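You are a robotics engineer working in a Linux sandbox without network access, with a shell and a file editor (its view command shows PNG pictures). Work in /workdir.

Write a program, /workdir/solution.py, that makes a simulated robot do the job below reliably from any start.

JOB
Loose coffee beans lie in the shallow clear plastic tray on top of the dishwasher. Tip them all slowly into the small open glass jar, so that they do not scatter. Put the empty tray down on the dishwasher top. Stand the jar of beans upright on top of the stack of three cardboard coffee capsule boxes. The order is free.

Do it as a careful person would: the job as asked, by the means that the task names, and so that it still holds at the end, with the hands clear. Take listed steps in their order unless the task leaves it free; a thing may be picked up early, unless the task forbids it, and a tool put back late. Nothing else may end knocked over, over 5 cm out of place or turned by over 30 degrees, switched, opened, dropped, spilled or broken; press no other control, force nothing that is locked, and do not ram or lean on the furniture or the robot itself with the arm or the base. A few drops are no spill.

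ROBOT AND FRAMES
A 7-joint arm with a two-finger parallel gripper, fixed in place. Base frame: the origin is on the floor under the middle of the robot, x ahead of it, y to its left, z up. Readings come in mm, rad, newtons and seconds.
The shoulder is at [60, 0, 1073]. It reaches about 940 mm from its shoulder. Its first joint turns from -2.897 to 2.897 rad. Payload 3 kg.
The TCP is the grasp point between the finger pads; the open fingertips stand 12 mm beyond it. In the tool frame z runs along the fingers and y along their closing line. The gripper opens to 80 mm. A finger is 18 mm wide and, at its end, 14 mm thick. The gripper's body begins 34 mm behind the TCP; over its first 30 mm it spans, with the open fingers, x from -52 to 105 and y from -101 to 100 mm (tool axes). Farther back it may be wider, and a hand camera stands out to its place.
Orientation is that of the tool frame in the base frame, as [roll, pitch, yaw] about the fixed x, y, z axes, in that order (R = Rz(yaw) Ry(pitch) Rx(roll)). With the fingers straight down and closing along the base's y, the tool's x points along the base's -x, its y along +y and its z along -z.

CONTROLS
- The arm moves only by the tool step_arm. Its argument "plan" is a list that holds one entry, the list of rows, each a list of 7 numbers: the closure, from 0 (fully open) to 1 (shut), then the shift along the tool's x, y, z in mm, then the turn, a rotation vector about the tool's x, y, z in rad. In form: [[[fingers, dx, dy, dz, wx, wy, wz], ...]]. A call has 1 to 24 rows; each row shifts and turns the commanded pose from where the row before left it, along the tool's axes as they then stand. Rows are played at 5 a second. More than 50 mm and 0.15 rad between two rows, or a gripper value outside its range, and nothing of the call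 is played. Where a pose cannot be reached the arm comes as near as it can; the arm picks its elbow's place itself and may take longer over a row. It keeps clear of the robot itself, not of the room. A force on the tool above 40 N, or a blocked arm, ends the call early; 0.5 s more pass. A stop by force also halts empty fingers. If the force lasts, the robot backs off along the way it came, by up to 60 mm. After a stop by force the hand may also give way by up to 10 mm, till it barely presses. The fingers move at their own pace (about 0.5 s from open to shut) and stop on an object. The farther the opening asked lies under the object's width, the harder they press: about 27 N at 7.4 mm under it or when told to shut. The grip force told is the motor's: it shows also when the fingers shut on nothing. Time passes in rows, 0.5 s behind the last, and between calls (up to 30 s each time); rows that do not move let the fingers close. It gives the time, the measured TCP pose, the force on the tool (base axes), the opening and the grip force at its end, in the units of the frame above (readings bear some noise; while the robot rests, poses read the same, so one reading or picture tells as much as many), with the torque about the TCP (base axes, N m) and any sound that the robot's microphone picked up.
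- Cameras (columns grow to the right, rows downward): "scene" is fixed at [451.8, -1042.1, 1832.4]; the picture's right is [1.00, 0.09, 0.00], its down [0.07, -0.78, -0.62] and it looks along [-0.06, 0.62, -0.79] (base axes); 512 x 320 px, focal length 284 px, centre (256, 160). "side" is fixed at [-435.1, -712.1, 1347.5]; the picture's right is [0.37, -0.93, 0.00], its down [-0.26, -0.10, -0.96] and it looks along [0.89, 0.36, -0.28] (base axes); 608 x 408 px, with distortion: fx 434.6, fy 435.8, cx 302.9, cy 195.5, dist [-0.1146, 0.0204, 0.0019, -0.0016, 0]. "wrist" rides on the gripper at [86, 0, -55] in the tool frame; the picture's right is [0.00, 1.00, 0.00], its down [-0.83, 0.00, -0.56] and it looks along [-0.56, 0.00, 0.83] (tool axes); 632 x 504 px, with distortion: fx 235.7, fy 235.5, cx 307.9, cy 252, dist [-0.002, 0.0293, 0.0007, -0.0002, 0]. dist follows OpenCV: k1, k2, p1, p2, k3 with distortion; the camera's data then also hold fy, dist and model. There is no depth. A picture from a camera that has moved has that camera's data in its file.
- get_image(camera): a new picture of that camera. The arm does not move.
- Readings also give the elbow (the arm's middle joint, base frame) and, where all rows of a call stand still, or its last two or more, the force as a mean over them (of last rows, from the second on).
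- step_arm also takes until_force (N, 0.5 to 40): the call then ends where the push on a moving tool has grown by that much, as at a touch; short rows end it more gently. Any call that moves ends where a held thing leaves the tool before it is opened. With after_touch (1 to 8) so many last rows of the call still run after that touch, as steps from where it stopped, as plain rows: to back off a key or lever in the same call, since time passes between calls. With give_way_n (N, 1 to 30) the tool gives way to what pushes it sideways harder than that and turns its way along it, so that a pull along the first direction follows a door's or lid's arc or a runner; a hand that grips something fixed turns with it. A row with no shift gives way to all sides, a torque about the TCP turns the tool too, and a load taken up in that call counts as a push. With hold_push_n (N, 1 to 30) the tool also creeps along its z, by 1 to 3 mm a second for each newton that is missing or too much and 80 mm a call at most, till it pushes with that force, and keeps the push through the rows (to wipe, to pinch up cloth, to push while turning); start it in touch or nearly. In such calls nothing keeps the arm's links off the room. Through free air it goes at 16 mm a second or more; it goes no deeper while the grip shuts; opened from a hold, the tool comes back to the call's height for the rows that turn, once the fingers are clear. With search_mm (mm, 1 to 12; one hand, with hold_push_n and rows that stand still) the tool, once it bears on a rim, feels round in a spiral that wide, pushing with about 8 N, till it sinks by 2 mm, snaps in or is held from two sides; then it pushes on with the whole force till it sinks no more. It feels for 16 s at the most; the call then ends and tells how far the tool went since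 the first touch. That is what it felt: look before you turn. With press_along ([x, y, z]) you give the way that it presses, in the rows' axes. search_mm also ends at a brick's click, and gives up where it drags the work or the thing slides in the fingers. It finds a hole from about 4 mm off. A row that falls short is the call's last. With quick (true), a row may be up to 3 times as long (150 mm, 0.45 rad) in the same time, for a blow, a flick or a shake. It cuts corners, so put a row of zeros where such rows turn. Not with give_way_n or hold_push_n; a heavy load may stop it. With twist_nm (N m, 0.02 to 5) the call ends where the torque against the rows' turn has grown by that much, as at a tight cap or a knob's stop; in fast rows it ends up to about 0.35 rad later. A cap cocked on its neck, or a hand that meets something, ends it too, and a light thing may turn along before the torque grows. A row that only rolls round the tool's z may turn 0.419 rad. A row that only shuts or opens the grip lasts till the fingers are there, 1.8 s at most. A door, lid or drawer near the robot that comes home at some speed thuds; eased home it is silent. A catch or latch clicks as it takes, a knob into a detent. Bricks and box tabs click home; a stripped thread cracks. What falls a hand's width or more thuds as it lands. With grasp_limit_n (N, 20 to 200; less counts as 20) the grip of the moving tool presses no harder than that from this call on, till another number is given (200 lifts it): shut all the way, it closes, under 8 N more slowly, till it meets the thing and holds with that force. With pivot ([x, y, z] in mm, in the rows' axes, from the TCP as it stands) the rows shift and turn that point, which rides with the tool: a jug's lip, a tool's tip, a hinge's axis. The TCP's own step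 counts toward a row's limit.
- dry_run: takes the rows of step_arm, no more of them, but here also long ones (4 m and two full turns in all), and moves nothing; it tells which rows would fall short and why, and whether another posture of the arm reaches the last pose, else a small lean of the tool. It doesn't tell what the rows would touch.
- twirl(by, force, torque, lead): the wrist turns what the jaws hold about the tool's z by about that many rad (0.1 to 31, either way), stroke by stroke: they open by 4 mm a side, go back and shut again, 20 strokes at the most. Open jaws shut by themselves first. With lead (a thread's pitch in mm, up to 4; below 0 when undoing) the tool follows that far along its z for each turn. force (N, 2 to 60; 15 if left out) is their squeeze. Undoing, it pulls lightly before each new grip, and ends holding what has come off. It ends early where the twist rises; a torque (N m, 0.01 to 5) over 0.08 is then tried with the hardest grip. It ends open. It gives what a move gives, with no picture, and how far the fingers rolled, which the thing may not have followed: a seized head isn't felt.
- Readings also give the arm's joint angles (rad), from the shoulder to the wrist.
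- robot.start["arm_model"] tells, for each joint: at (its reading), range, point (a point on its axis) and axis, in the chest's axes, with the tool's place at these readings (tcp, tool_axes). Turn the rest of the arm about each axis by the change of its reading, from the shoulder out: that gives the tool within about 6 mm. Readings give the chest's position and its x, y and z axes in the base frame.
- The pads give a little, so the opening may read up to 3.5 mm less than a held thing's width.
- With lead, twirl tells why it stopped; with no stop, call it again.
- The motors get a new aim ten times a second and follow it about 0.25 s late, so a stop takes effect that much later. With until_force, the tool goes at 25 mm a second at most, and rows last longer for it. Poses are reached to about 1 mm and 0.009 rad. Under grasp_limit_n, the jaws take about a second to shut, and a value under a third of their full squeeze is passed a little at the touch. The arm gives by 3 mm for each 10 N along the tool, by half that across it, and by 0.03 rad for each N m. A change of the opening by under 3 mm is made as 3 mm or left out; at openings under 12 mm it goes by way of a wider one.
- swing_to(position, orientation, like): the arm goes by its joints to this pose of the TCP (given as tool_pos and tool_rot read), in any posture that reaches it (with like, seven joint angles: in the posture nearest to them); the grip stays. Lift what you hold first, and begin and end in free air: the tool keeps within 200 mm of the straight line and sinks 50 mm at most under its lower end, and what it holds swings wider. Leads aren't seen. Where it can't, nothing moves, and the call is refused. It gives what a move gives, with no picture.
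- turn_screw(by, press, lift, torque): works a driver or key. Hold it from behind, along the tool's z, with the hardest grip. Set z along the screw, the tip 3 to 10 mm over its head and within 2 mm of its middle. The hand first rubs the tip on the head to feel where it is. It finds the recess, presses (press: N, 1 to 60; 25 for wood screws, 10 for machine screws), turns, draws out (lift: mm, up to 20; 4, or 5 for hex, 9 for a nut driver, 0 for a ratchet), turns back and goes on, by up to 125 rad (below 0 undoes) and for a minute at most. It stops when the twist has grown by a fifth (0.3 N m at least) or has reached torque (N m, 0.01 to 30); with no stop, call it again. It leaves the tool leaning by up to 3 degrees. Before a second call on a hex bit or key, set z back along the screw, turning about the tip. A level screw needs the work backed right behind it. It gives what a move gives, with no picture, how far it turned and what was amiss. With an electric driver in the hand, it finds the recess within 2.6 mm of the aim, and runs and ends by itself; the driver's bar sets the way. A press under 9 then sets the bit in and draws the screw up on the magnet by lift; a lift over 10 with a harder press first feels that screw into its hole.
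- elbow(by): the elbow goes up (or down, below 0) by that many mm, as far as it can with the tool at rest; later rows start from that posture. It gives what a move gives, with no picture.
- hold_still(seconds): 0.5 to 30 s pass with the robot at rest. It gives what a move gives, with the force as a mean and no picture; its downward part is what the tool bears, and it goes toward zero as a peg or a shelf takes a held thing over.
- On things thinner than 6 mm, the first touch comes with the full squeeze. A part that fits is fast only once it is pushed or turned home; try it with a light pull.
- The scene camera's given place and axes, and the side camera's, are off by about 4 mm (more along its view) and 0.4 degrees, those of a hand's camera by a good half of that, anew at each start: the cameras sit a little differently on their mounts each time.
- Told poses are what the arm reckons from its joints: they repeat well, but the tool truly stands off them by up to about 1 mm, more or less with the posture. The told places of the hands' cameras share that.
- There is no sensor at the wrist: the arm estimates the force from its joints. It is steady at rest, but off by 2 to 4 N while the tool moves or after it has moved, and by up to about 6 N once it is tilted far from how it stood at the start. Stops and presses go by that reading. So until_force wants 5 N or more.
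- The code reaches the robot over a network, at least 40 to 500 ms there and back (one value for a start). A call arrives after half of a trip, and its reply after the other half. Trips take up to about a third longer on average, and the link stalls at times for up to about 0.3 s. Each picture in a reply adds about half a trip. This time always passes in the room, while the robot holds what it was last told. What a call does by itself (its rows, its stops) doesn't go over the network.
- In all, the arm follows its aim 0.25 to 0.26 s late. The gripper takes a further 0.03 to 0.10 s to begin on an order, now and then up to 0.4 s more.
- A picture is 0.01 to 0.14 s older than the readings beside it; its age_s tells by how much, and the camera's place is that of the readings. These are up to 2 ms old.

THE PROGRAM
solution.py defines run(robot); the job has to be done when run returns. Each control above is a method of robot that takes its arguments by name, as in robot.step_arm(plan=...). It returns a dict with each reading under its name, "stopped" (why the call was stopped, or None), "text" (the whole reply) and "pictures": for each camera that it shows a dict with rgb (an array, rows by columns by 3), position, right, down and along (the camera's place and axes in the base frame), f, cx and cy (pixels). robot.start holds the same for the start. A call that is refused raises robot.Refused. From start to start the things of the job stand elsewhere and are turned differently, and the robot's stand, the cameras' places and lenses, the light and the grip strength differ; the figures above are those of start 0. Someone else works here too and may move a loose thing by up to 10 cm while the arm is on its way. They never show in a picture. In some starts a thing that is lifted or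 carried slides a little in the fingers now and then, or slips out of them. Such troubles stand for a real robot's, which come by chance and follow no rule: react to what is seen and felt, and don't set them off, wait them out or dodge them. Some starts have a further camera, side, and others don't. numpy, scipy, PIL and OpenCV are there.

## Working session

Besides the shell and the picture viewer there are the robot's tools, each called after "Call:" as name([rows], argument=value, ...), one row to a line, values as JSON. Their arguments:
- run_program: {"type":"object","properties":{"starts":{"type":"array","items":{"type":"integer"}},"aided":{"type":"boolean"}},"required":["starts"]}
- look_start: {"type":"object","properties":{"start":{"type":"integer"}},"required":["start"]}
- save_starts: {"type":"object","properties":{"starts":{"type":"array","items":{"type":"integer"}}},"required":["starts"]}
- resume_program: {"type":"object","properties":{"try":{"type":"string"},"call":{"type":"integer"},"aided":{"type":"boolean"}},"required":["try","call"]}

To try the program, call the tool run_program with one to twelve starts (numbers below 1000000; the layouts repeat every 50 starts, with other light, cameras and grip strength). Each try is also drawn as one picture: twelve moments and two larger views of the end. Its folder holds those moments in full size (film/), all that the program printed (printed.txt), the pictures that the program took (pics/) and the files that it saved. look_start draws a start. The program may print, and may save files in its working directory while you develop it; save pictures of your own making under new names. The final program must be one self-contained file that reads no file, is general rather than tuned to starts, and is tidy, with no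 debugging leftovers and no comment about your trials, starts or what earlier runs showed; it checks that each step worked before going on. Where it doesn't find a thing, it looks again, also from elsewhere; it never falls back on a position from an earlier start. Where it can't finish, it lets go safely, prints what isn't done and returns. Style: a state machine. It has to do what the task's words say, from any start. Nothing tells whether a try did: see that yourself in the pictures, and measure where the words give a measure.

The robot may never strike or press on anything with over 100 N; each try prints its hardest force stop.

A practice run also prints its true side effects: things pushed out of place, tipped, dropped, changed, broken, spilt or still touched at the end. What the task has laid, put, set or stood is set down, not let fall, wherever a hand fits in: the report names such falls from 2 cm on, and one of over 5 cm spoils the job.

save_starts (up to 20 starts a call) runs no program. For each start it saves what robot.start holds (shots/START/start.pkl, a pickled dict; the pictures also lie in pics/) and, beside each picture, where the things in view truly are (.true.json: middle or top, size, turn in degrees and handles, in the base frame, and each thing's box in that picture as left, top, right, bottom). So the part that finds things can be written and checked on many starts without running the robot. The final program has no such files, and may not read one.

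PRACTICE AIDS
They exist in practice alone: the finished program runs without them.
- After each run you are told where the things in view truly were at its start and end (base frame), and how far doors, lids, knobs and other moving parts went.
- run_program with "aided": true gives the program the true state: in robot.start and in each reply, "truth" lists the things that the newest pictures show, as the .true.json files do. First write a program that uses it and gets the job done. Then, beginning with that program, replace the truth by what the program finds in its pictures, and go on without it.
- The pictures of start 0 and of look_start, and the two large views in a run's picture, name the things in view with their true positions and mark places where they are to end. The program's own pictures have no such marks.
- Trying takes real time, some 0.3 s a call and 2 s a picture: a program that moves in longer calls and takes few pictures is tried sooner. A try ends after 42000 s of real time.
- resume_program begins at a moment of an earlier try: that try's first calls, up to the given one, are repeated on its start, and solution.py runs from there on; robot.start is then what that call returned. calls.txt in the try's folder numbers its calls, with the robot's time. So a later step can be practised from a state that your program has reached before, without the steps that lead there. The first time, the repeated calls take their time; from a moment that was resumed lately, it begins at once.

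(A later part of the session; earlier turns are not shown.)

View /workdir/v/a.png

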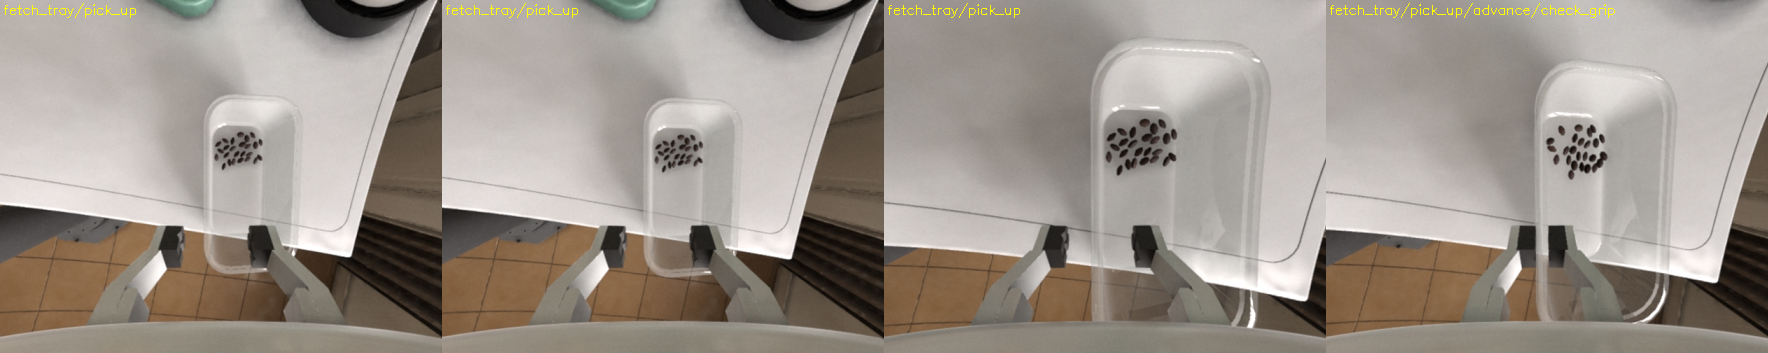

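```bash
cd /workdir && ls && cat build.sh && cat src/a_head.py src/b_kin.py src/c_arm.py
```

```text
build.sh
calls.py
dev.py
dev_aided.py
dev_hook.py
dev_spy.py
exp1.py
exp2.py
exp_pad.py
exp_plan.py
exp_plan2.py
exp_plan3.py
exp_plan4.py
joints.py
lib.py
lib0.py
mont.py
pics
runs
shots
solution.py
src
start0
summ.py
t_beans.py
t_close.py
t_close2.py
t_det.py
t_grain.py
t_held.py
t_plan.py
t_prof.py
t_room.py
t_scan.py
t_slides.py
t_stack.py
t_v.py
t_var.py
v
vis0.py
#!/bin/bash
# build.sh final | log | help
cd /workdir; cat src/a_head.py src/b_kin.py src/e_see.py src/c_arm.py src/d_plan.py src/f_job.py > solution.py
[ "$1" = log ] && { cat dev_hook.py; echo "HELP=False"; } >> solution.py
[ "$1" = help ] && { cat dev_hook.py; echo "HELP=True"; } >> solution.py
[ -n "$2" ] && echo "$2" >> solution.py
python3 -c "import solution" && wc -l solution.py
"""Tip the coffee beans from the tray into the jar, put the tray down, stand the jar on the box stack.

Lengths are in mm and angles in rad, in the base frame unless a name says otherwise.
A pose is a 4 x 4 matrix. The job itself is the state machine in class Job.
"""
from dataclasses import dataclass

import cv2
import numpy as np
from scipy import ndimage, optimize
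from scipy.spatial.transform import Rotation

DEG = np.pi / 180
UP = np.array([0.0, 0.0, 1.0])

# The things of the job.
TOP_Z = 850.0                       # height of the dishwasher top
TOP_DEPTH, TOP_WIDTH = 620.0, 600.0
TRAY_H = 61.0
TRAY_RIM = (80.0, 44.5, 24.0)       # half length, half width, corner radius
TRAY_MOUTH = (75.0, 40.0, 19.0)
TRAY_FLOOR = (68.0, 33.0, 14.0)
TRAY_TAPER = 7 * DEG
JAR_H, JAR_R, JAR_MOUTH_R = 70.0, 30.0, 26.0
BOX_DEPTH, BOX_WIDTH, STACK_H = 125.0, 94.0, 267.0

# The hand camera in the tool frame: its place, and its line of sight clear of the fingers.
EYE = np.array([86.0, 0.0, -55.0])
SIGHT = np.array([-0.342, 0.0, 0.940])


# ---------------------------------------------------------------- geometry

def turn(axis, angle):
    """Pose that turns about an axis through the origin."""
    if isinstance(axis, str):
        axis = np.eye(3)["xyz".index(axis)]
    pose = np.eye(4)
    pose[:3, :3] = cv2.Rodrigues(np.asarray(axis, float) * angle)[0]
    return pose


def shift(x, y=None, z=None):
    pose = np.eye(4)
    pose[:3, 3] = x if y is None else (x, y, z)
    return pose


def inverse(pose):
    return np.linalg.inv(pose)


def apply(pose, points):
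    return np.asarray(points, float) @ pose[:3, :3].T + pose[:3, 3]


def flat(x, y, yaw=0.0, z=TOP_Z):
    """Pose of a thing that stands upright at x, y."""
    return shift(x, y, z) @ turn("z", yaw)


def heading(pose):
    return np.arctan2(pose[1, 0], pose[0, 0])


def wrap(angle):
    return (angle + np.pi) % (2 * np.pi) - np.pi


def hand(yaw, pitch=0.0, roll=0.0):
    """Tool turn with the camera side toward yaw and the fingers leaning that way by pitch."""
    return turn("z", yaw) @ turn("x", roll) @ turn("y", -pitch) @ np.diag([1.0, -1.0, -1.0, 1.0])


def rotvec(pose):
    return Rotation.from_matrix(pose[..., :3, :3]).as_rotvec()


def apart(a, b):
    """Distance and angle between two poses."""
    return np.linalg.norm(a[:3, 3] - b[:3, 3]), np.linalg.norm(rotvec(inverse(a) @ b))


def between(a, b, step, swing):
    """Poses on the straight way from a (left out) to b, at most step mm and swing rad apart."""
    w = rotvec(inverse(a) @ b)
    d = b[:3, 3] - a[:3, 3]
    n = max(1, int(np.ceil(max(np.linalg.norm(d) / step, np.linalg.norm(w) / swing))))
    return [shift(d * k / n) @ a @ turn(w, k / n) for k in range(1, n + 1)]


def outline(shape, z, spacing=4.0):
    """Points and outward normals of a rounded rectangle (half length, half width, radius)."""
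    a, b, r = shape
    points, normals = [], []
    for quarter, (sx, sy) in enumerate(((1, 1), (-1, 1), (-1, -1), (1, -1))):
        centre = np.array([sx * (a - r), sy * (b - r)])
        n = max(2, int(round(r * np.pi / 2 / spacing)))
        for t in (quarter + (np.arange(n) + 0.5) / n) * np.pi / 2:
            normals.append([np.cos(t), np.sin(t)])
            points.append(centre + r * np.array(normals[-1]))
        t = (quarter + 1) * np.pi / 2
        out, along = np.array([np.cos(t), np.sin(t)]), np.array([-np.sin(t), np.cos(t)])
        length = 2 * ((a if quarter % 2 == 0 else b) - r)
        n = int(round(length / spacing))
        for k in range(n):
            normals.append(out)
            points.append(centre + r * out + along * length * (k + 0.5) / n)
    n = len(points)
    return np.c_[points, np.full(n, z)], np.c_[normals, np.zeros(n)]


def circle(radius, z, spacing=3.0):
    return outline((radius, radius, radius), z, spacing)


# ---------------------------------------------------------------- the arm's model and the room

class Kinematics:
    """Forward and inverse kinematics for many postures at once."""

    def __init__(self, start):
        model = start["arm_model"]
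        chest = shift(start["chest position"])
        chest[:3, :3] = np.array(start["chest axes"]).T
        self.at = np.array(model["at"])
        self.low, self.high = np.array(model["range"]).T
        self.points = apply(chest, model["point"])
        self.axes = np.array(model["axis"]) @ chest[:3, :3].T
        self.axes /= np.linalg.norm(self.axes, axis=1, keepdims=True)
        self.tcp = apply(chest, model["tcp"])
        self.tool = Rotation.from_matrix(chest[:3, :3] @ np.array(model["tool_axes"]).T).as_matrix()
        self.cross = np.array([np.cross(np.eye(3), axis) for axis in self.axes])
        self.shoulder = self.points[0]

    def forward(self, q):
        """Tool poses, joint places and joint axes of the postures q."""
        n = len(q)
        rot, move = np.tile(np.eye(3), (n, 1, 1)), np.zeros((n, 3))
        places, axes = np.empty((n, 7, 3)), np.empty((n, 7, 3))
        for j, k in enumerate(self.cross):
            places[:, j], axes[:, j] = rot @ self.points[j] + move, rot @ self.axes[j]
            angle = (q[:, j] - self.at[j])[:, None, None]
            rot = rot @ (np.eye(3) + np.sin(angle) * k + (1 - np.cos(angle)) * (k @ k))
            move = places[:, j] - rot @ self.points[j]
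        poses = np.tile(np.eye(4), (n, 1, 1))
        poses[:, :3, :3], poses[:, :3, 3] = rot @ self.tool, rot @ self.tcp + move
        return poses, places, axes

    def solve(self, goals, q, rounds):
        """Postures near q that reach the goals; also how far each misses, and its joint places."""
        middle, half = (self.low + self.high) / 2, (self.high - self.low) / 2
        scale = 300.0
        for k in range(rounds + 1):
            poses, places, axes = self.forward(q)
            spin = goals[:, :3, :3] @ poses[:, :3, :3].transpose(0, 2, 1)
            error = np.c_[(goals[:, :3, 3] - poses[:, :3, 3]) / scale, rotvec(spin)]
            miss = np.linalg.norm(error, axis=1)
            if k == rounds:
                return q, miss * scale, places
            error *= np.minimum(1, 0.5 / (miss + 1e-9))[:, None]
            lever = np.cross(axes, poses[:, None, :3, 3] - places) / scale
            jac_t = np.concatenate([lever, axes], axis=2)
            jac = jac_t.transpose(0, 2, 1)
            ease = -0.4 * ((q - middle) / half) ** 7
            ease[:, 2] -= 0.1 * q[:, 2]
            if k == rounds - 1:
                ease[:] = 0
            rest = error[..., None] - jac @ ease[..., None]
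            q = q + ease + (jac_t @ np.linalg.solve(jac @ jac_t + 1e-3 * np.eye(6), rest))[..., 0]
            q = np.clip(q, self.low, self.high)

    def seed(self, goals):
        """An elbow-up posture that faces each goal, to start solving from."""
        wrist = goals[:, :3, 3] - 150 * goals[:, :3, 2] - self.shoulder
        q = np.tile([0.0, 0.0, 0.0, 1.9, 0.0, 1.2, 0.0], (len(goals), 1))
        q[:, 0] = np.arctan2(wrist[:, 1], wrist[:, 0])
        spin = self.forward(q)[0][:, :3, :3].transpose(0, 2, 1) @ goals[:, :3, :3]
        roll = np.arctan2(spin[:, 1, 0] - spin[:, 0, 1], spin[:, 0, 0] + spin[:, 1, 1])
        middle = (self.low[6] + self.high[6]) / 2
        q[:, 6] = middle + wrap(roll - middle)
        return np.clip(q, self.low, self.high)

    def slack(self, q):
        """How far (rad) each posture is from a joint's stop or from a stretched elbow."""
        return np.minimum(np.minimum(q - self.low, self.high - q).min(axis=1), q[:, 3] - 0.55)


# Balls (x, y, z, radius) that cover the hand, its camera and the flange, in the tool frame.
HAND_BALLS = np.array(
    [[0, y, z, 30] for y in (-76, -38, 0, 38, 76) for z in (-62, -82)]
    + [[-30, y, -62, 25] for y in (-72, 72)]
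    + [[90, 0, -62, 26], [60, 0, -92, 22], [0, 0, -130, 48], [0, 0, -180, 52], [0, 0, -235, 52]], float)
OPEN_HAND_BALLS = np.r_[HAND_BALLS, [[0, y, z, 15] for y in (-50, 50) for z in (0, -25)]]
TRAY_BALLS = np.array([[x, y, z, 20] for x in (-62, -21, 21, 62) for y in (-27, 27) for z in (18, 45)], float)
JAR_BALLS = np.array([[0, 0, 25, 32], [0, 0, 45, 32]], float)

# Blocks (depth from, to, left from, to, height from, to) in the frame of the dishwasher top,
# whose origin is the middle of its front edge.
FURNITURE = np.array([
    [0, 640, -300, 1500, -900, 0],        # dishwasher and sink counter
    [240, 580, -62, 62, 0, 258],          # coffee machine
    [275, 455, -285, -105, 0, 270],       # kettle
    [262, 345, -150, -70, 0, 250],        # its handle
    [603, 700, -1500, 1500, -900, 1500],  # wall with its picture and sockets
    [350, 600, 720, 810, 0, 300],         # tap
], float)
STACK_SPOT = np.array([523.0, 223.0, STACK_H])


def block_gap(balls, blocks):
    """Least gap between each set of balls (n, m, 4) and the blocks (pose, half size)."""
    gap = np.full(len(balls), np.inf)
    for pose, half in blocks:
        out = np.abs(apply(inverse(pose), balls[..., :3])) - half
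        reach = np.linalg.norm(np.maximum(out, 0), axis=-1) + np.minimum(out.max(axis=-1), 0)
        gap = np.minimum(gap, (reach - balls[..., 3]).min(axis=1))
    return gap


def tray_block(tray):
    return tray @ shift(0, 0, TRAY_H / 2), np.array([TRAY_RIM[0], TRAY_RIM[1], TRAY_H / 2])


def jar_block(jar):
    return jar @ shift(0, 0, JAR_H / 2), np.array([JAR_R - 2, JAR_R - 2, JAR_H / 2])


def stack_block(stack):
    return stack @ shift(0, 0, -STACK_H / 2), np.array([BOX_DEPTH, BOX_WIDTH, STACK_H]) / 2


def carried(poses, balls):
    """Balls that ride with each of the poses, in the base frame."""
    centres = balls[:, :3] @ poses[:, :3, :3].transpose(0, 2, 1) + poses[:, None, :3, 3]
    return np.concatenate([centres, np.tile(balls[:, 3:], (len(poses), 1, 1))], axis=2)


class Room:
    """Where the furniture stands, and how well the arm can move between it."""

    def __init__(self, kinematics, top):
        self.kin = kinematics
        self.top = top
        self.stack = top @ shift(STACK_SPOT)
        low, high = FURNITURE[:, 0::2], FURNITURE[:, 1::2]
        self.counter, *self.appliances = [(top @ shift((a + b) / 2), (b - a) / 2) for a, b in zip(low, high)]

    def spot(self, depth, left, yaw=0.0):
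        return self.top @ shift(depth, left, 0) @ turn("z", yaw)

    def inside(self, poses):
        """How far within the front and side edges of the dishwasher top the poses lie."""
        local = apply(inverse(self.top), poses[..., :3, 3])
        return np.minimum(local[..., 0], TOP_WIDTH / 2 - np.abs(local[..., 1]))

    def ease(self, paths, q=None, things=(), balls=HAND_BALLS, bent=True):
        """Follow tool paths (n, m, 4, 4) from the posture q, or from a fresh one.

        Gives each path's least margin (0: at a limit or in touch, 1: ample) and its postures.
        With bent, a straight wrist counts as tight, since its joints run wild there.
        """
        paths = np.asarray(paths)
        blocks = [self.counter, *self.appliances, stack_block(self.stack), *things]
        q = self.kin.seed(paths[:, 0]) if q is None else np.broadcast_to(q, (len(paths), 7))
        share = np.linspace(0, 1, 6)[None, :, None]
        margins, postures = [], []
        for k, poses in enumerate(paths.transpose(1, 0, 2, 3)):
            q, miss, places = self.kin.solve(poses, q, 6 if k else 25)
            forearm = places[:, None, 3] * (1 - share) + places[:, None, 4] * share
            forearm = np.concatenate([forearm, np.full((len(q), 6, 1), 68.0)], axis=2)
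            hand_balls = carried(poses, balls)
            gap = block_gap(np.concatenate([hand_balls, forearm], axis=1), blocks)
            own = np.linalg.norm(hand_balls[..., :2] - self.kin.shoulder[:2], axis=2) - hand_balls[..., 3]
            margins += [self.kin.slack(q) / 0.25, gap / 25, (own.min(axis=1) - 120) / 40, 3 - miss]
            if bent:
                margins.append(0.55 + 1.8 * q[:, 5])
            postures.append(q)
        return np.min(margins, axis=0), np.stack(postures, axis=1)

    def load_ease(self, paths, balls, things=()):
        """Least margin of a carried thing along its own paths (n, m, 4, 4)."""
        paths = np.asarray(paths)
        gap = block_gap(carried(paths.reshape(-1, 4, 4), balls), [*self.appliances, *things])
        return gap.reshape(len(paths), -1).min(axis=1) / 15



# ---------------------------------------------------------------- moving and looking

class Stuck(Exception):
    """A step could not be carried out."""


class Arm:
    """Moves the tool through poses given in the base frame and keeps the latest readings."""

    def __init__(self, robot):
        self.robot = robot
        self.closure = 0.0
        self.take(robot.start)
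        self.camera_offset = camera_offset(robot.start["pictures"]["wrist"], self.pose)

    def take(self, reply):
        self.reply = reply
        self.pose = shift(reply["tool_pos"])
        self.pose[:3, :3] = Rotation.from_euler("xyz", reply["tool_rot"]).as_matrix()
        self.joints = np.array(reply["joint angles"])
        self.gap = reply["finger_gap"]
        return reply

    def rows(self, poses):
        rows, last = [], self.pose
        for pose in poses:
            step = inverse(last) @ pose
            rows.append([float(v) for v in (self.closure, *step[:3, 3], *rotvec(step))])
            last = pose
        return rows

    def play(self, poses, **options):
        """Go through the poses, one a row. True if the tool got to the last one."""
        poses = list(poses)
        while poses:
            part = between(self.pose, poses.pop(0), 48, 0.145)
            room = 24 - len(part)
            part, poses = part + poses[:room], poses[room:]
            self.take(self.robot.step_arm(plan=[self.rows(part)], **options))
            distance, angle = apart(self.pose, part[-1])
            if self.reply["stopped"] or distance > 6 or angle > 0.05:
                return False
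        return True

    def reaches(self, poses):
        """Whether the arm can follow the poses from its present posture."""
        return "would fall short" not in self.robot.dry_run(plan=[self.rows(poses)])

    def line(self, goal, step=35.0, swing=0.12, **options):
        return self.play(between(self.pose, goal, step, swing), **options)

    def open_to(self, gap, **options):
        self.closure = float(np.clip(1 - gap / 80, 0, 1))
        self.take(self.robot.step_arm(plan=[self.rows([self.pose] * 3)], **options))

    def look(self):
        """A picture from the hand camera, with the hand itself blanked out."""
        data = self.robot.get_image(camera="wrist")["pictures"]["wrist"]
        picture = Picture(data, self.pose[:3, :3] @ self.camera_offset)
        picture.hide_hand(self.pose, self.gap)
        return picture

    def look_round(self):
        """Pictures from the fixed cameras."""
        return [Picture(self.robot.get_image(camera=name)["pictures"][name])
                for name in self.robot.start["pictures"] if name != "wrist"]
```

```bash
cd /workdir && cat src/d_plan.py
```

```text
# ---------------------------------------------------------------- planning

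AMPLE = 1.4             # a margin beyond this is no better
LOW, HIGH = 22.0, 88.0  # carrying heights: just off the top, and over the jar
OVER_STACK = 40.0       # the jar's foot passes this far over the stack
HOVER = 65.0            # the hand looks from this far over a grip
FULL_TILT = 124 * DEG


def pinch(side):
    """The tool's pose in the tray's frame: on a long wall, with the camera over the pouring (+x) end."""
    return shift(-25, side * 40.0, TRAY_H - 12) @ hand(0, 30 * DEG, -side * TRAY_TAPER)


def clasp(pitch):
    """The tool's pose in the jar's frame: as deep over the jar as the palm allows."""
    ahead = 3 + 4.6 * pitch
    height = JAR_H - (32 + ahead - JAR_MOUTH_R * np.sin(pitch)) / np.cos(pitch)
    return shift(0, 0, height) @ hand(0, pitch) @ shift(0, 0, -ahead)


def lip(side):
    """The outer tip of the pouring corner, across from the pinched wall, in the tray's frame."""
    a, b, r = TRAY_RIM
    return np.array([a - r + r * np.sqrt(0.5), -side * (b - r + r * np.sqrt(0.5)), TRAY_H])


def tipped(jar, way, side, tilt):
    """The tray's pose when tipped by tilt toward the heading way, its lip drawing up to the jar's mouth."""
    near = np.clip((tilt / DEG - 10) / 60, 0, 1)
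    height = np.interp(tilt / DEG, (0, 45, 75), (LOW + TRAY_H, JAR_H + 16, JAR_H + 3))
    return (flat(*jar[:2, 3], way, jar[2, 3]) @ shift(-62 + 54 * near, 0, height)
            @ turn("y", tilt) @ turn("z", side * 45 * DEG) @ shift(-lip(side)))


def glide(start, end, spin, z, via=None, count=10):
    """Upright poses at height z from over start to over end, turning by spin, bent through via."""
    a, b = start[:2, 3], end[:2, 3]
    pull = (a + b) / 2 if via is None else 2 * via[:2, 3] - (a + b) / 2
    return [flat(*((1 - t) ** 2 * a + 2 * t * (1 - t) * pull + t * t * b), heading(start) + spin * t, z)
            for t in np.linspace(0, 1, count)]


def spins(start, end):
    """The turns about the vertical that lead from start to end."""
    short = wrap(heading(end) - heading(start))
    return [s for s in (short, short - np.sign(short) * 2 * np.pi) if abs(s) < 4.6]


def smooth(poses, step, swing):
    return [p for a, b in zip(poses, poses[1:]) for p in between(a, b, step, swing)]


def tray_ways(room, start, end, jar):
    """Ways to carry the tray level from start to end: (poses, margin, cost), the clear ones only."""
    vias = [None] + [room.spot(u, v) for u in (60, 150) for v in (-60, 60)] + [room.spot(190, 150)]
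    ways, costs = [], []
    for spin in spins(start, end):
        for via in vias:
            for height in (LOW, HIGH):
                way = glide(start, end, spin, TOP_Z + height, via, 12)
                length = np.linalg.norm(np.diff([p[:2, 3] for p in way], axis=0), axis=1).sum()
                ways.append([start] + way + [end])
                costs.append(0.3 * (height == HIGH) + 0.04 * abs(spin) + length / 3000)
    ways = np.array(ways)
    margin = room.load_ease(ways[:, 2:-2], TRAY_BALLS, [jar_block(jar), stack_block(room.stack)])
    depth = apply(inverse(room.top), ways[:, :, :3, 3])[..., 0].min(axis=1)
    costs = np.array(costs) + np.clip(50 - depth, 0, 60) / 100
    return [(w, m, c) for w, m, c in zip(ways, margin, costs) if m > 0.4]


def ranked(room, plans, things, q=None):
    """The plans that the arm can follow, best first. Without the posture q, they begin over the thing."""
    plans = [p for p in plans if p["margin"] > 0.2]
    if not plans:
        return []
    for plan in plans:
        over = shift(0, 0, HOVER * (q is None)) @ plan["start"]
        plan["path"] = np.concatenate([[over], plan["carry"], *plan.get("tilts", ())]) @ plan["grip"]
    for plan, margin, postures in zip(plans, *room.ease([p["path"] for p in plans], q, things)):
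        plan["margin"] = min(plan["margin"], margin)
        plan["worth"] = min(plan["margin"], AMPLE) - 2 * max(0, 0.6 - plan["margin"]) - plan["cost"]
        plan["posture"] = postures[0]
    return sorted((p for p in plans if p["margin"] > 0.2), key=lambda p: -p["worth"])


def alike(plan, other):
    """Whether two plans begin and end with much the same poses of the tool."""
    return all(np.dot(apart(plan["path"][k], other["path"][k]), (1, 100)) < 35 for k in (0, -1))


def pour_plans(room, jar, tray):
    """Ranked plans to take the tray, bring it to the jar and tip it."""
    ways = heading(room.top) + np.arange(-180, 180, 10) * DEG
    block = [jar_block(jar)]
    plans = []
    for side in (1, -1):
        grip = pinch(side)
        pours = np.array([[tipped(jar, way, side, t) for t in np.linspace(0, FULL_TILT, 7)] for way in ways])
        margin = np.minimum(room.ease(pours @ grip, things=block)[0],
                            room.load_ease(pours, TRAY_BALLS, [stack_block(room.stack)]))
        for start in (tray, tray @ turn("z", np.pi)):
            if room.ease([[shift(0, 0, HOVER) @ start @ grip, start @ grip]], things=block)[0][0] < 0.2:
                continue
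            for k in np.argsort(-margin)[:7]:
                if margin[k] > 0.2:
                    plans += [dict(start=start, side=side, grip=grip, way=ways[k], carry=carry, tilts=[pours[k, 1:]],
                                   margin=min(clear + 0.5, margin[k] + 0.3), cost=cost)
                              for carry, clear, cost in tray_ways(room, start, pours[k, 0], jar)]
    return ranked(room, plans, block)


def jar_ways(room, start, end):
    """Ways to carry the jar upright from start to end: (poses, cost). It stays low for as long as it can."""
    ways = []
    for spin in spins(start, end):
        cost = 0.12 * abs(spin)
        if end[2, 3] > TOP_Z + HIGH:
            for foot, extra in ((room.spot(230, 185), 0.0), (room.spot(150, 150), 0.15), (start, 0.3)):
                low = glide(start, foot, 0.0, TOP_Z + LOW, count=6)
                high = glide(low[-1], end, 0.0, end[2, 3] + OVER_STACK, count=5)
                way = [start, *low, *np.linspace(low[-1], high[0], 5)[1:-1], *high, end]
                for turning in ((1, 6), (7, 13)):
                    shares = np.interp(range(len(way)), turning, (0, 1))
                    ways.append(([pose @ turn("z", spin * t) for pose, t in zip(way, shares)], cost + extra))
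        else:
            for via in (None, room.spot(60, 0), room.spot(160, 0), room.spot(160, 120)):
                for height in (LOW, HIGH):
                    ways.append(([start, *glide(start, end, spin, TOP_Z + height, via), end],
                                 cost + 0.3 * (height == HIGH) + 0.1 * (via is not None)))
    return ways


def jar_plans(room, jar, goal, things):
    """Ranked plans to take the jar and stand it at goal, on the dishwasher or on the stack."""
    yaws = np.arange(0, 360, 15) * DEG
    starts, ends = (np.array([flat(*place[:2, 3], yaw, place[2, 3]) for yaw in yaws]) for place in (jar, goal))
    plans = []
    for pitch in np.array([0, 10, 18, 25, 32]) * DEG:
        grip = clasp(pitch)
        first, last = (room.ease(np.stack([shift(0, 0, over) @ places @ grip, places @ grip], axis=1),
                                 None, things, OPEN_HAND_BALLS)[0]
                       for places, over in ((starts, HOVER), (ends, OVER_STACK)))
        margins = np.minimum(first[:, None], last)
        worth = np.minimum(margins, 1.0) - 0.12 * np.abs(wrap(yaws[:, None] - yaws))
        for i, j in zip(*np.unravel_index(np.argsort(-worth, axis=None)[:48], worth.shape)):
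            if margins[i, j] > 0.2:
                plans += [dict(start=starts[i], grip=grip, carry=np.array(carry), margin=margins[i, j],
                               cost=cost + 1.2 * pitch) for carry, cost in jar_ways(room, starts[i], ends[j])]
    if plans:
        clear = room.load_ease([p["carry"][1:-1] for p in plans], JAR_BALLS, [*things, stack_block(room.stack)])
        for plan, free in zip(plans, clear):
            plan["margin"] = min(plan["margin"], free + 0.8 * (free > 0.4))
    return ranked(room, plans, things)


def tray_rests(room, here, grip, jar, q):
    """Ranked plans to carry the held tray from here to a free place, out of the jar's way to the stack."""
    block = [jar_block(jar)]
    lane = np.array(glide(jar, room.spot(230, 185), 0.0, TOP_Z, count=6))
    rests = np.array([room.spot(u, v, yaw * DEG) for u in (105, 130) for v in (-170, -100, -30, 50, 180)
                      for yaw in range(0, 360, 30)])
    reach = room.ease(np.stack([rests @ grip, shift(0, 0, HOVER) @ rests @ grip], axis=1), None, block)[0]
    plans = []
    for rest in rests[reach > 0.5]:
        gaps = block_gap(carried(lane, JAR_BALLS), [tray_block(rest)])
        if gaps[0] > 30 and room.load_ease([[rest]], TRAY_BALLS)[0] > 1.5:
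            crowding = np.clip(100 - gaps[0], 0, 70) / 100 + np.clip(60 - gaps.min(), 0, 60) / 100
            plans += [dict(start=here, grip=grip, carry=carry, margin=clear, cost=cost + crowding)
                      for carry, clear, cost in tray_ways(room, here, rest, jar)]
    return ranked(room, sorted(plans, key=lambda p: p["cost"])[:300], block, q)


def pouring_spots(room, tray):
    """Places on the dishwasher top where the jar may stand for the pouring."""
    spots = np.array([room.spot(u, v) for u in (75, 110, 150) for v in (215, 170, 120, 60)])
    return spots[block_gap(carried(spots, JAR_BALLS), [tray_block(tray)]) > 45]
```

```bash
cd /workdir && cat src/f_job.py
```

```text
# ---------------------------------------------------------------- the job

@dataclass(eq=False)
class Kind:
    """What sets the tray and the jar apart in handling."""
    name: str
    lines: list         # how it shows from afar
    edges: list         # how it shows from close by
    balls: np.ndarray
    block: object
    floor: tuple        # half length and width of the patch where beans may lie
    opening: float      # of the fingers on their way to it
    gaps: tuple         # of the fingers that hold it
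    spin: float         # how far its heading may be off
    sag: float          # how far it may tilt over the pads
    swings: np.ndarray  # how it may turn between them


TRAY = Kind("tray", TRAY_LINES, TRAY_EDGES, TRAY_BALLS, tray_block, (68, 33), 40.0, (3.0, 14.0),
            8 * DEG, 6 * DEG, np.arange(-15, 16, 3) * DEG)
JAR = Kind("jar", JAR_LINES, JAR_EDGES, JAR_BALLS, jar_block, (20, 20), 80.0, (48.0, 64.0),
           0.0, 0.0, np.zeros(1))

SETBACKS = 14
POURS = 3
SURVEY_SPOTS = ((150, 130), (130, -120), (240, 200), (90, 0), (220, -60))
# Steps of the tipping: up to which tilt, degrees a row, and the least score that the jar must then show with.
TILT_STEPS = ((25, 3.0, 0.52), (50, 3.0, None), (70, 3.0, 0.5), (84, 1.5, 0.35), (96, 0.7, None),
              (104, 0.7, None), (110, 0.7, None), (116, 0.7, None), (124, 1.0, None))


class Job:
    """The state machine. Each state is a method that returns the next state, or None at the end."""

    def __init__(self, robot):
        self.arm = Arm(robot)
        self.kin = Kinematics(robot.start)
        self.room = None
        self.stack_seen = False
        self.places = {}        # where the tray and the jar are known to stand
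        self.hints = {}         # where to look for them first
        self.has_beans = {}
        self.strays = 0
        self.pours = 0
        self.jar_moves = 0
        self.jar_raised = False
        self.stacked = False
        self.plan = None
        self.ruled_out = []     # plans that the arm could not follow
        self.load = None        # the kind of thing in the fingers
        self.grip = None        # the tool's pose in that thing's frame
        self.trail = []         # the poses that it has been carried through

    def run(self):
        state, setbacks = self.decide, 0
        while state:
            try:
                state = state()
            except (Stuck, self.arm.robot.Refused) as trouble:
                print(f"{state.__name__}: {trouble}")
                setbacks += 1
                self.let_go()
                state = self.decide if setbacks < SETBACKS else None
        if self.has_beans.get(TRAY, True) or not self.has_beans.get(JAR) or self.strays:
            print("not done: the beans are not all in the jar")
        if not self.stacked:
            print("not done: the jar is not on the stack")

    # ---- states

    def decide(self):
        if self.room is None:
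            return self.find_room
        if self.jar_raised:
            return self.inspect
        if len(self.places) < 2:
            return self.survey
        emptied = not self.has_beans[TRAY] and (self.has_beans[JAR] or self.pours)
        if not emptied and self.pours < POURS:
            return self.plan_pouring
        return self.plan_stacking if self.stack_seen else self.find_stack

    def find_room(self):
        top, score = find_top([self.arm.look(), *self.arm.look_round()])
        if score < 4:
            self.arm.line(turn("z", -0.3) @ self.arm.pose)
            raise Stuck("the dishwasher is not in sight")
        self.room = Room(self.kin, top)
        top, score = fit_top([self.view(self.room.spot(150, 0), 500)], top)
        self.room = Room(self.kin, top) if score > 0.35 else None
        if self.room is None:
            raise Stuck("the edges of the dishwasher top are not where they seemed")
        return self.decide

    def find_stack(self):
        for offset in ((-110, 0, 0), (-170, -60, 0), (-80, 60, 0)):
            picture = self.view(self.room.stack @ shift(offset), 260)
            chart = Chart(self.room.stack, (-200, 160, -180, 180), 3.0)
            score, stack = locate([picture], BOX_LINES, chart, np.arange(-44, 45, 4) * DEG)[0]
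            if score > 0.4:
                self.room.stack, self.stack_seen = stack, True
                return self.decide
        raise Stuck("the stack of boxes is not in sight")

    def survey(self):
        self.places, pictures = {}, []
        for kind, pose in list(self.hints.items()):
            self.confirm(kind, [pose])
        chart = Chart(self.room.top, (-80, 460, -380, 380), 2.0)
        for spot in SURVEY_SPOTS:
            if len(self.places) == 2:
                break
            pictures = pictures[-1:] + [self.view(self.room.spot(*spot), 370)]
            for kind, yaws in ((TRAY, np.arange(0, 180, 4) * DEG), (JAR, np.zeros(1))):
                if kind not in self.places and len(pictures) == 2:
                    self.confirm(kind, [pose for _, pose in locate(pictures, kind.lines, chart, yaws, 5)])
        if len(self.places) < 2:
            raise Stuck(f"the {'jar' if TRAY in self.places else 'tray'} is not found")
        return self.decide

    def plan_pouring(self):
        tray, jar = self.places[TRAY], self.places[JAR]
        here = self.untried(pour_plans(self.room, jar, tray))
        if (not here or here[0]["margin"] < 0.75) and self.jar_moves < 3:
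            options = [(self.untried(pour_plans(self.room, spot, tray)), spot) for spot in pouring_spots(self.room, tray)]
            for worth, spot in sorted(((p[0]["worth"], s) for p, s in options if p), key=lambda o: -o[0]):
                if here and worth < here[0]["worth"] + 0.2:
                    break
                moves = self.untried(jar_plans(self.room, jar, spot, [tray_block(tray)]))
                if moves:
                    self.plan = moves[0]
                    return self.move_jar
        if not here:
            self.ruled_out = []
            raise Stuck("there is no way to pour from here")
        self.plan = here[0]
        return self.fetch_tray

    def move_jar(self):
        self.pick_up(JAR)
        self.carry(self.plan["carry"][1:-1])
        self.set_down(self.plan["carry"][-1])
        self.jar_moves += 1
        return self.decide

    def fetch_tray(self):
        self.pick_up(TRAY)
        self.carry(self.plan["carry"][1:])
        return self.pour

    def pour(self):
        way, side, last = self.plan["way"], self.plan["side"], 0.0
        for tilt, rate, least in TILT_STEPS:
            tilts = np.linspace(last, tilt, int(np.ceil((tilt - last) / rate)) + 1)[1:] * DEG
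            picture = self.advance([tipped(self.places[JAR], way, side, t) for t in tilts])
            last = tilt
            if least:
                jar, score = refit(picture, JAR.edges, self.places[JAR], 10, least=0.2)
                if score < least:
                    raise Stuck("the jar is not before the tray's corner")
                if apart(jar, self.places[JAR])[0] > 5 and score > 0.55:
                    self.places[JAR] = self.hints[JAR] = jar
        self.pours += 1
        return self.put_tray_down

    def put_tray_down(self):
        way, side, jar = self.plan["way"], self.plan["side"], self.places[JAR]
        self.advance([tipped(jar, way, side, t) for t in np.linspace(FULL_TILT, 0, 25)[1:]])
        plans = tray_rests(self.room, self.trail[-1], self.grip, jar, self.arm.joints)
        rest = next((plan for plan in plans[:20] if self.arm.reaches(plan["path"])), None)
        if rest is None:
            raise Stuck("there is no free place for the tray within reach")
        self.carry(rest["carry"][1:-1])
        self.set_down(rest["carry"][-1])
        return self.survey

    def plan_stacking(self):
        goal = self.room.stack @ shift(-12, 0, 0)
        plans = self.untried(jar_plans(self.room, self.places[JAR], goal, [tray_block(self.places[TRAY])]))
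        if not plans:
            self.ruled_out = []
            raise Stuck("there is no way to bring the jar to the stack")
        self.plan = plans[0]
        return self.stack_jar

    def stack_jar(self):
        self.pick_up(JAR)
        self.carry(self.plan["carry"][1:-1])
        self.jar_raised = True
        self.set_down(self.plan["carry"][-1])
        return self.inspect

    def inspect(self):
        self.jar_raised = False
        for offset in ((-150, 0, 0), (-110, 60, 0)):
            picture = self.view(self.room.stack @ shift(offset), 260)
            jar, score = refit(picture, JAR.edges, self.room.stack, 36)
            if score > 0.5:
                self.stacked = True
                return None
        self.stack_seen = False
        raise Stuck("the jar does not stand on the stack")

    def untried(self, plans):
        return [plan for plan in plans if not any(alike(plan, other) for other in self.ruled_out)]

    # ---- moving the empty hand

    def obstacles(self, but=None):
        return [kind.block(pose) for kind, pose in self.places.items() if kind is not but]

    def route(self, goal, posture):
        """Poses that lead the empty hand to the goal, over the things that are in the way."""
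        arm, best = self.arm, None
        for height in (0, 180, 260, 350, 430):
            ends = np.array([shift(0, 0, max(0, TOP_Z + height - p[2, 3])) @ p for p in (arm.pose, goal)])
            q = self.kin.solve(ends, np.array([arm.joints, posture]), 20)[0]
            middle = self.kin.forward(np.linspace(*q, int(np.abs(q[1] - q[0]).max() / 0.12) + 2))[0]
            path = smooth([arm.pose, *middle, goal], 40, 0.13)
            margin = self.room.ease([path], arm.joints, self.obstacles(), OPEN_HAND_BALLS, bent=False)[0][0]
            if best is None or margin > best[0] + 0.1:
                best = margin, path
            if margin > 0.8:
                break
        return best[1]

    def travel(self, goal, posture):
        for _ in range(3):
            if self.arm.play(self.route(goal, posture)):
                return
            if self.arm.reply["stopped"]:
                break
        raise Stuck("the arm did not get to its goal")

    def view(self, place, distance):
        """A picture of the place from above."""
        turns = [hand(yaw * DEG, pitch * DEG) for yaw in range(0, 360, 15) for pitch in (20, 35)]
        poses = np.array([shift(place[:3, 3] + distance * UP) @ t @ shift(-EYE) for t in turns])
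        margin, q = self.room.ease(poses[:, None], None, self.obstacles(), OPEN_HAND_BALLS)
        k = np.argmax(np.minimum(margin, AMPLE) - 0.1 * np.abs(q[:, 0] - self.arm.joints).sum(axis=1)
                      - 0.4 * (np.arange(len(poses)) % 2))
        self.travel(poses[k], q[k, 0])
        return self.arm.look()

    def confirm(self, kind, candidates):
        """Look closely at the likely places of a thing till it is seen at one, and note whether it holds beans."""
        for pose in candidates:
            balls = carried(pose[None], kind.balls)
            if self.room.inside(pose) < 0 or pose[2, 3] > TOP_Z + 1 or block_gap(balls, self.room.appliances + self.obstacles())[0] < -25:
                continue
            picture = self.view(pose, 240)
            pose, score = refit(picture, kind.edges, pose, 10, kind.spin)
            if score > 0.58:
                self.places[kind] = self.hints[kind] = pose
                self.has_beans[kind] = len(beans_on(picture, pose, *kind.floor)) > 0
                return

    # ---- handling

    def pick_up(self, kind):
        arm, pose, grip = self.arm, self.plan["start"], self.plan["grip"]
        arm.closure = 1 - kind.opening / 80
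        self.travel(shift(0, 0, HOVER) @ pose @ grip, self.plan["posture"])
        for look in range(5):
            seen, score = refit(arm.look(), kind.edges, pose, 12, kind.spin)
            moved, pose = apart(seen, pose)[0], seen
            if score < 0.53 or look == 4:
                raise Stuck(f"the {kind.name} is no longer where it was")
            if look and moved < 2:
                break
            arm.line(shift(0, 0, HOVER) @ pose @ grip)
        self.places[kind] = self.hints[kind] = pose
        if not arm.reaches(self.plan["path"]):
            self.ruled_out.append(self.plan)
            raise Stuck(f"the arm cannot carry the {kind.name} that way")
        if not arm.line(pose @ grip, step=13, until_force=12):
            raise Stuck(f"the hand met something on its way down to the {kind.name}")
        seen, score = refit(arm.look(), kind.edges, pose, 8, kind.spin / 2)
        if score < 0.42 or apart(seen, pose)[0] > 5:
            raise Stuck(f"the {kind.name} moved under the hand")
        arm.open_to(0)
        if not kind.gaps[0] < arm.gap < kind.gaps[1]:
            raise Stuck(f"the fingers missed the {kind.name}")
        self.load, self.grip, self.trail = kind, grip, [pose]
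        del self.places[kind]
        self.advance(between(pose, shift(0, 0, LOW) @ pose, 8, 1))

    def carry(self, poses):
        poses = smooth([self.trail[-1], *poses], 20, 0.08)
        for part in np.array_split(np.array(poses), 1 + len(poses) // 10):
            self.advance(part)

    def advance(self, poses):
        """Move the held thing through the poses, then check that it is still held as it was."""
        arm, kind = self.arm, self.load
        arrived = arm.play([pose @ self.grip for pose in poses])
        here = arm.pose @ inverse(self.grip)
        self.trail += list(poses[:1 + np.argmin([np.dot(apart(p, here), (1, 100)) for p in poses])])
        picture = self.check_grip()
        slide, swing = apart(self.grip, self.plan["grip"])
        if (slide > 8 or swing > 6 * DEG + kind.sag * 1.5) and self.trail[-1][2, 3] < TOP_Z + 200:
            raise Stuck(f"the {kind.name} slid in the fingers")
        if not arrived:
            self.ruled_out.append(self.plan)
            raise Stuck(f"the arm was stopped while carrying the {kind.name}")
        return picture

    def check_grip(self):
        """See how the held thing sits in the fingers now."""
        arm, kind = self.arm, self.load
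        if not kind.gaps[0] < arm.gap < kind.gaps[1]:
            self.load = None
            raise Stuck(f"the {kind.name} slipped out of the fingers")
        picture = arm.look()
        self.grip = inverse(fit_held(picture, kind, arm.pose, self.grip)[0]) @ arm.pose
        return picture

    def set_down(self, pose):
        """Lower the held thing until it is felt to stand at the pose, open the fingers and lift them off."""
        arm, kind = self.arm, self.load
        for _ in range(5):
            goal = pose @ self.grip
            near = shift(0, 0, np.clip(arm.pose[2, 3] - goal[2, 3], 0, 6)) @ goal
            if arm.play(between(arm.pose, near, 5, 0.03) + between(near, shift(0, 0, -9) @ goal, 2, 1), until_force=6):
                raise Stuck(f"nothing bears the {kind.name}")
            self.check_grip()
            if (arm.pose @ inverse(self.grip))[2, 3] < pose[2, 3] + 4:
                break
        self.load = None
        self.release(kind.opening)
        seen, score = refit(arm.look(), kind.edges, pose, 12, kind.spin)
        self.hints[kind] = seen
        if score < 0.53:
            raise Stuck(f"the {kind.name} does not stand where it was put")
        self.places[kind] = seen

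    def release(self, opening):
        self.arm.open_to(max(opening, self.arm.gap))
        self.arm.line(shift(0, 0, HOVER) @ self.arm.pose, step=15)

    def let_go(self):
        """After a setback: take what is held back to a free place, set it down and clear the hand."""
        for _ in range(2):
            try:
                if self.load:
                    way = [self.arm.pose @ inverse(self.grip), *self.trail[::-1]]
                    way = way[:1 + next((k for k, pose in enumerate(way) if self.can_rest(pose)), len(way))]
                    self.arm.play([pose @ self.grip for pose in smooth(way, 20, 0.07)])
                    self.trail, self.jar_raised = self.trail[:len(self.trail) + 1 - len(way)], False
                    self.set_down(flat(*way[-1][:2, 3], heading(way[-1])))
                elif self.arm.pose[2, 3] < TOP_Z + 100:
                    self.release(40)
                break
            except (Stuck, self.arm.robot.Refused) as trouble:
                print(f"let_go: {trouble}")
        self.places = {}

    def can_rest(self, pose):
        rest = flat(*pose[:2, 3], heading(pose))
        return (pose[2, 2] > np.cos(12 * DEG) and pose[2, 3] < TOP_Z + HIGH + 10 and self.room.inside(rest) > 45
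                and self.room.load_ease([[rest]], self.load.balls, self.obstacles())[0] > 0.6)


def run(robot):
    Job(robot).run()
```

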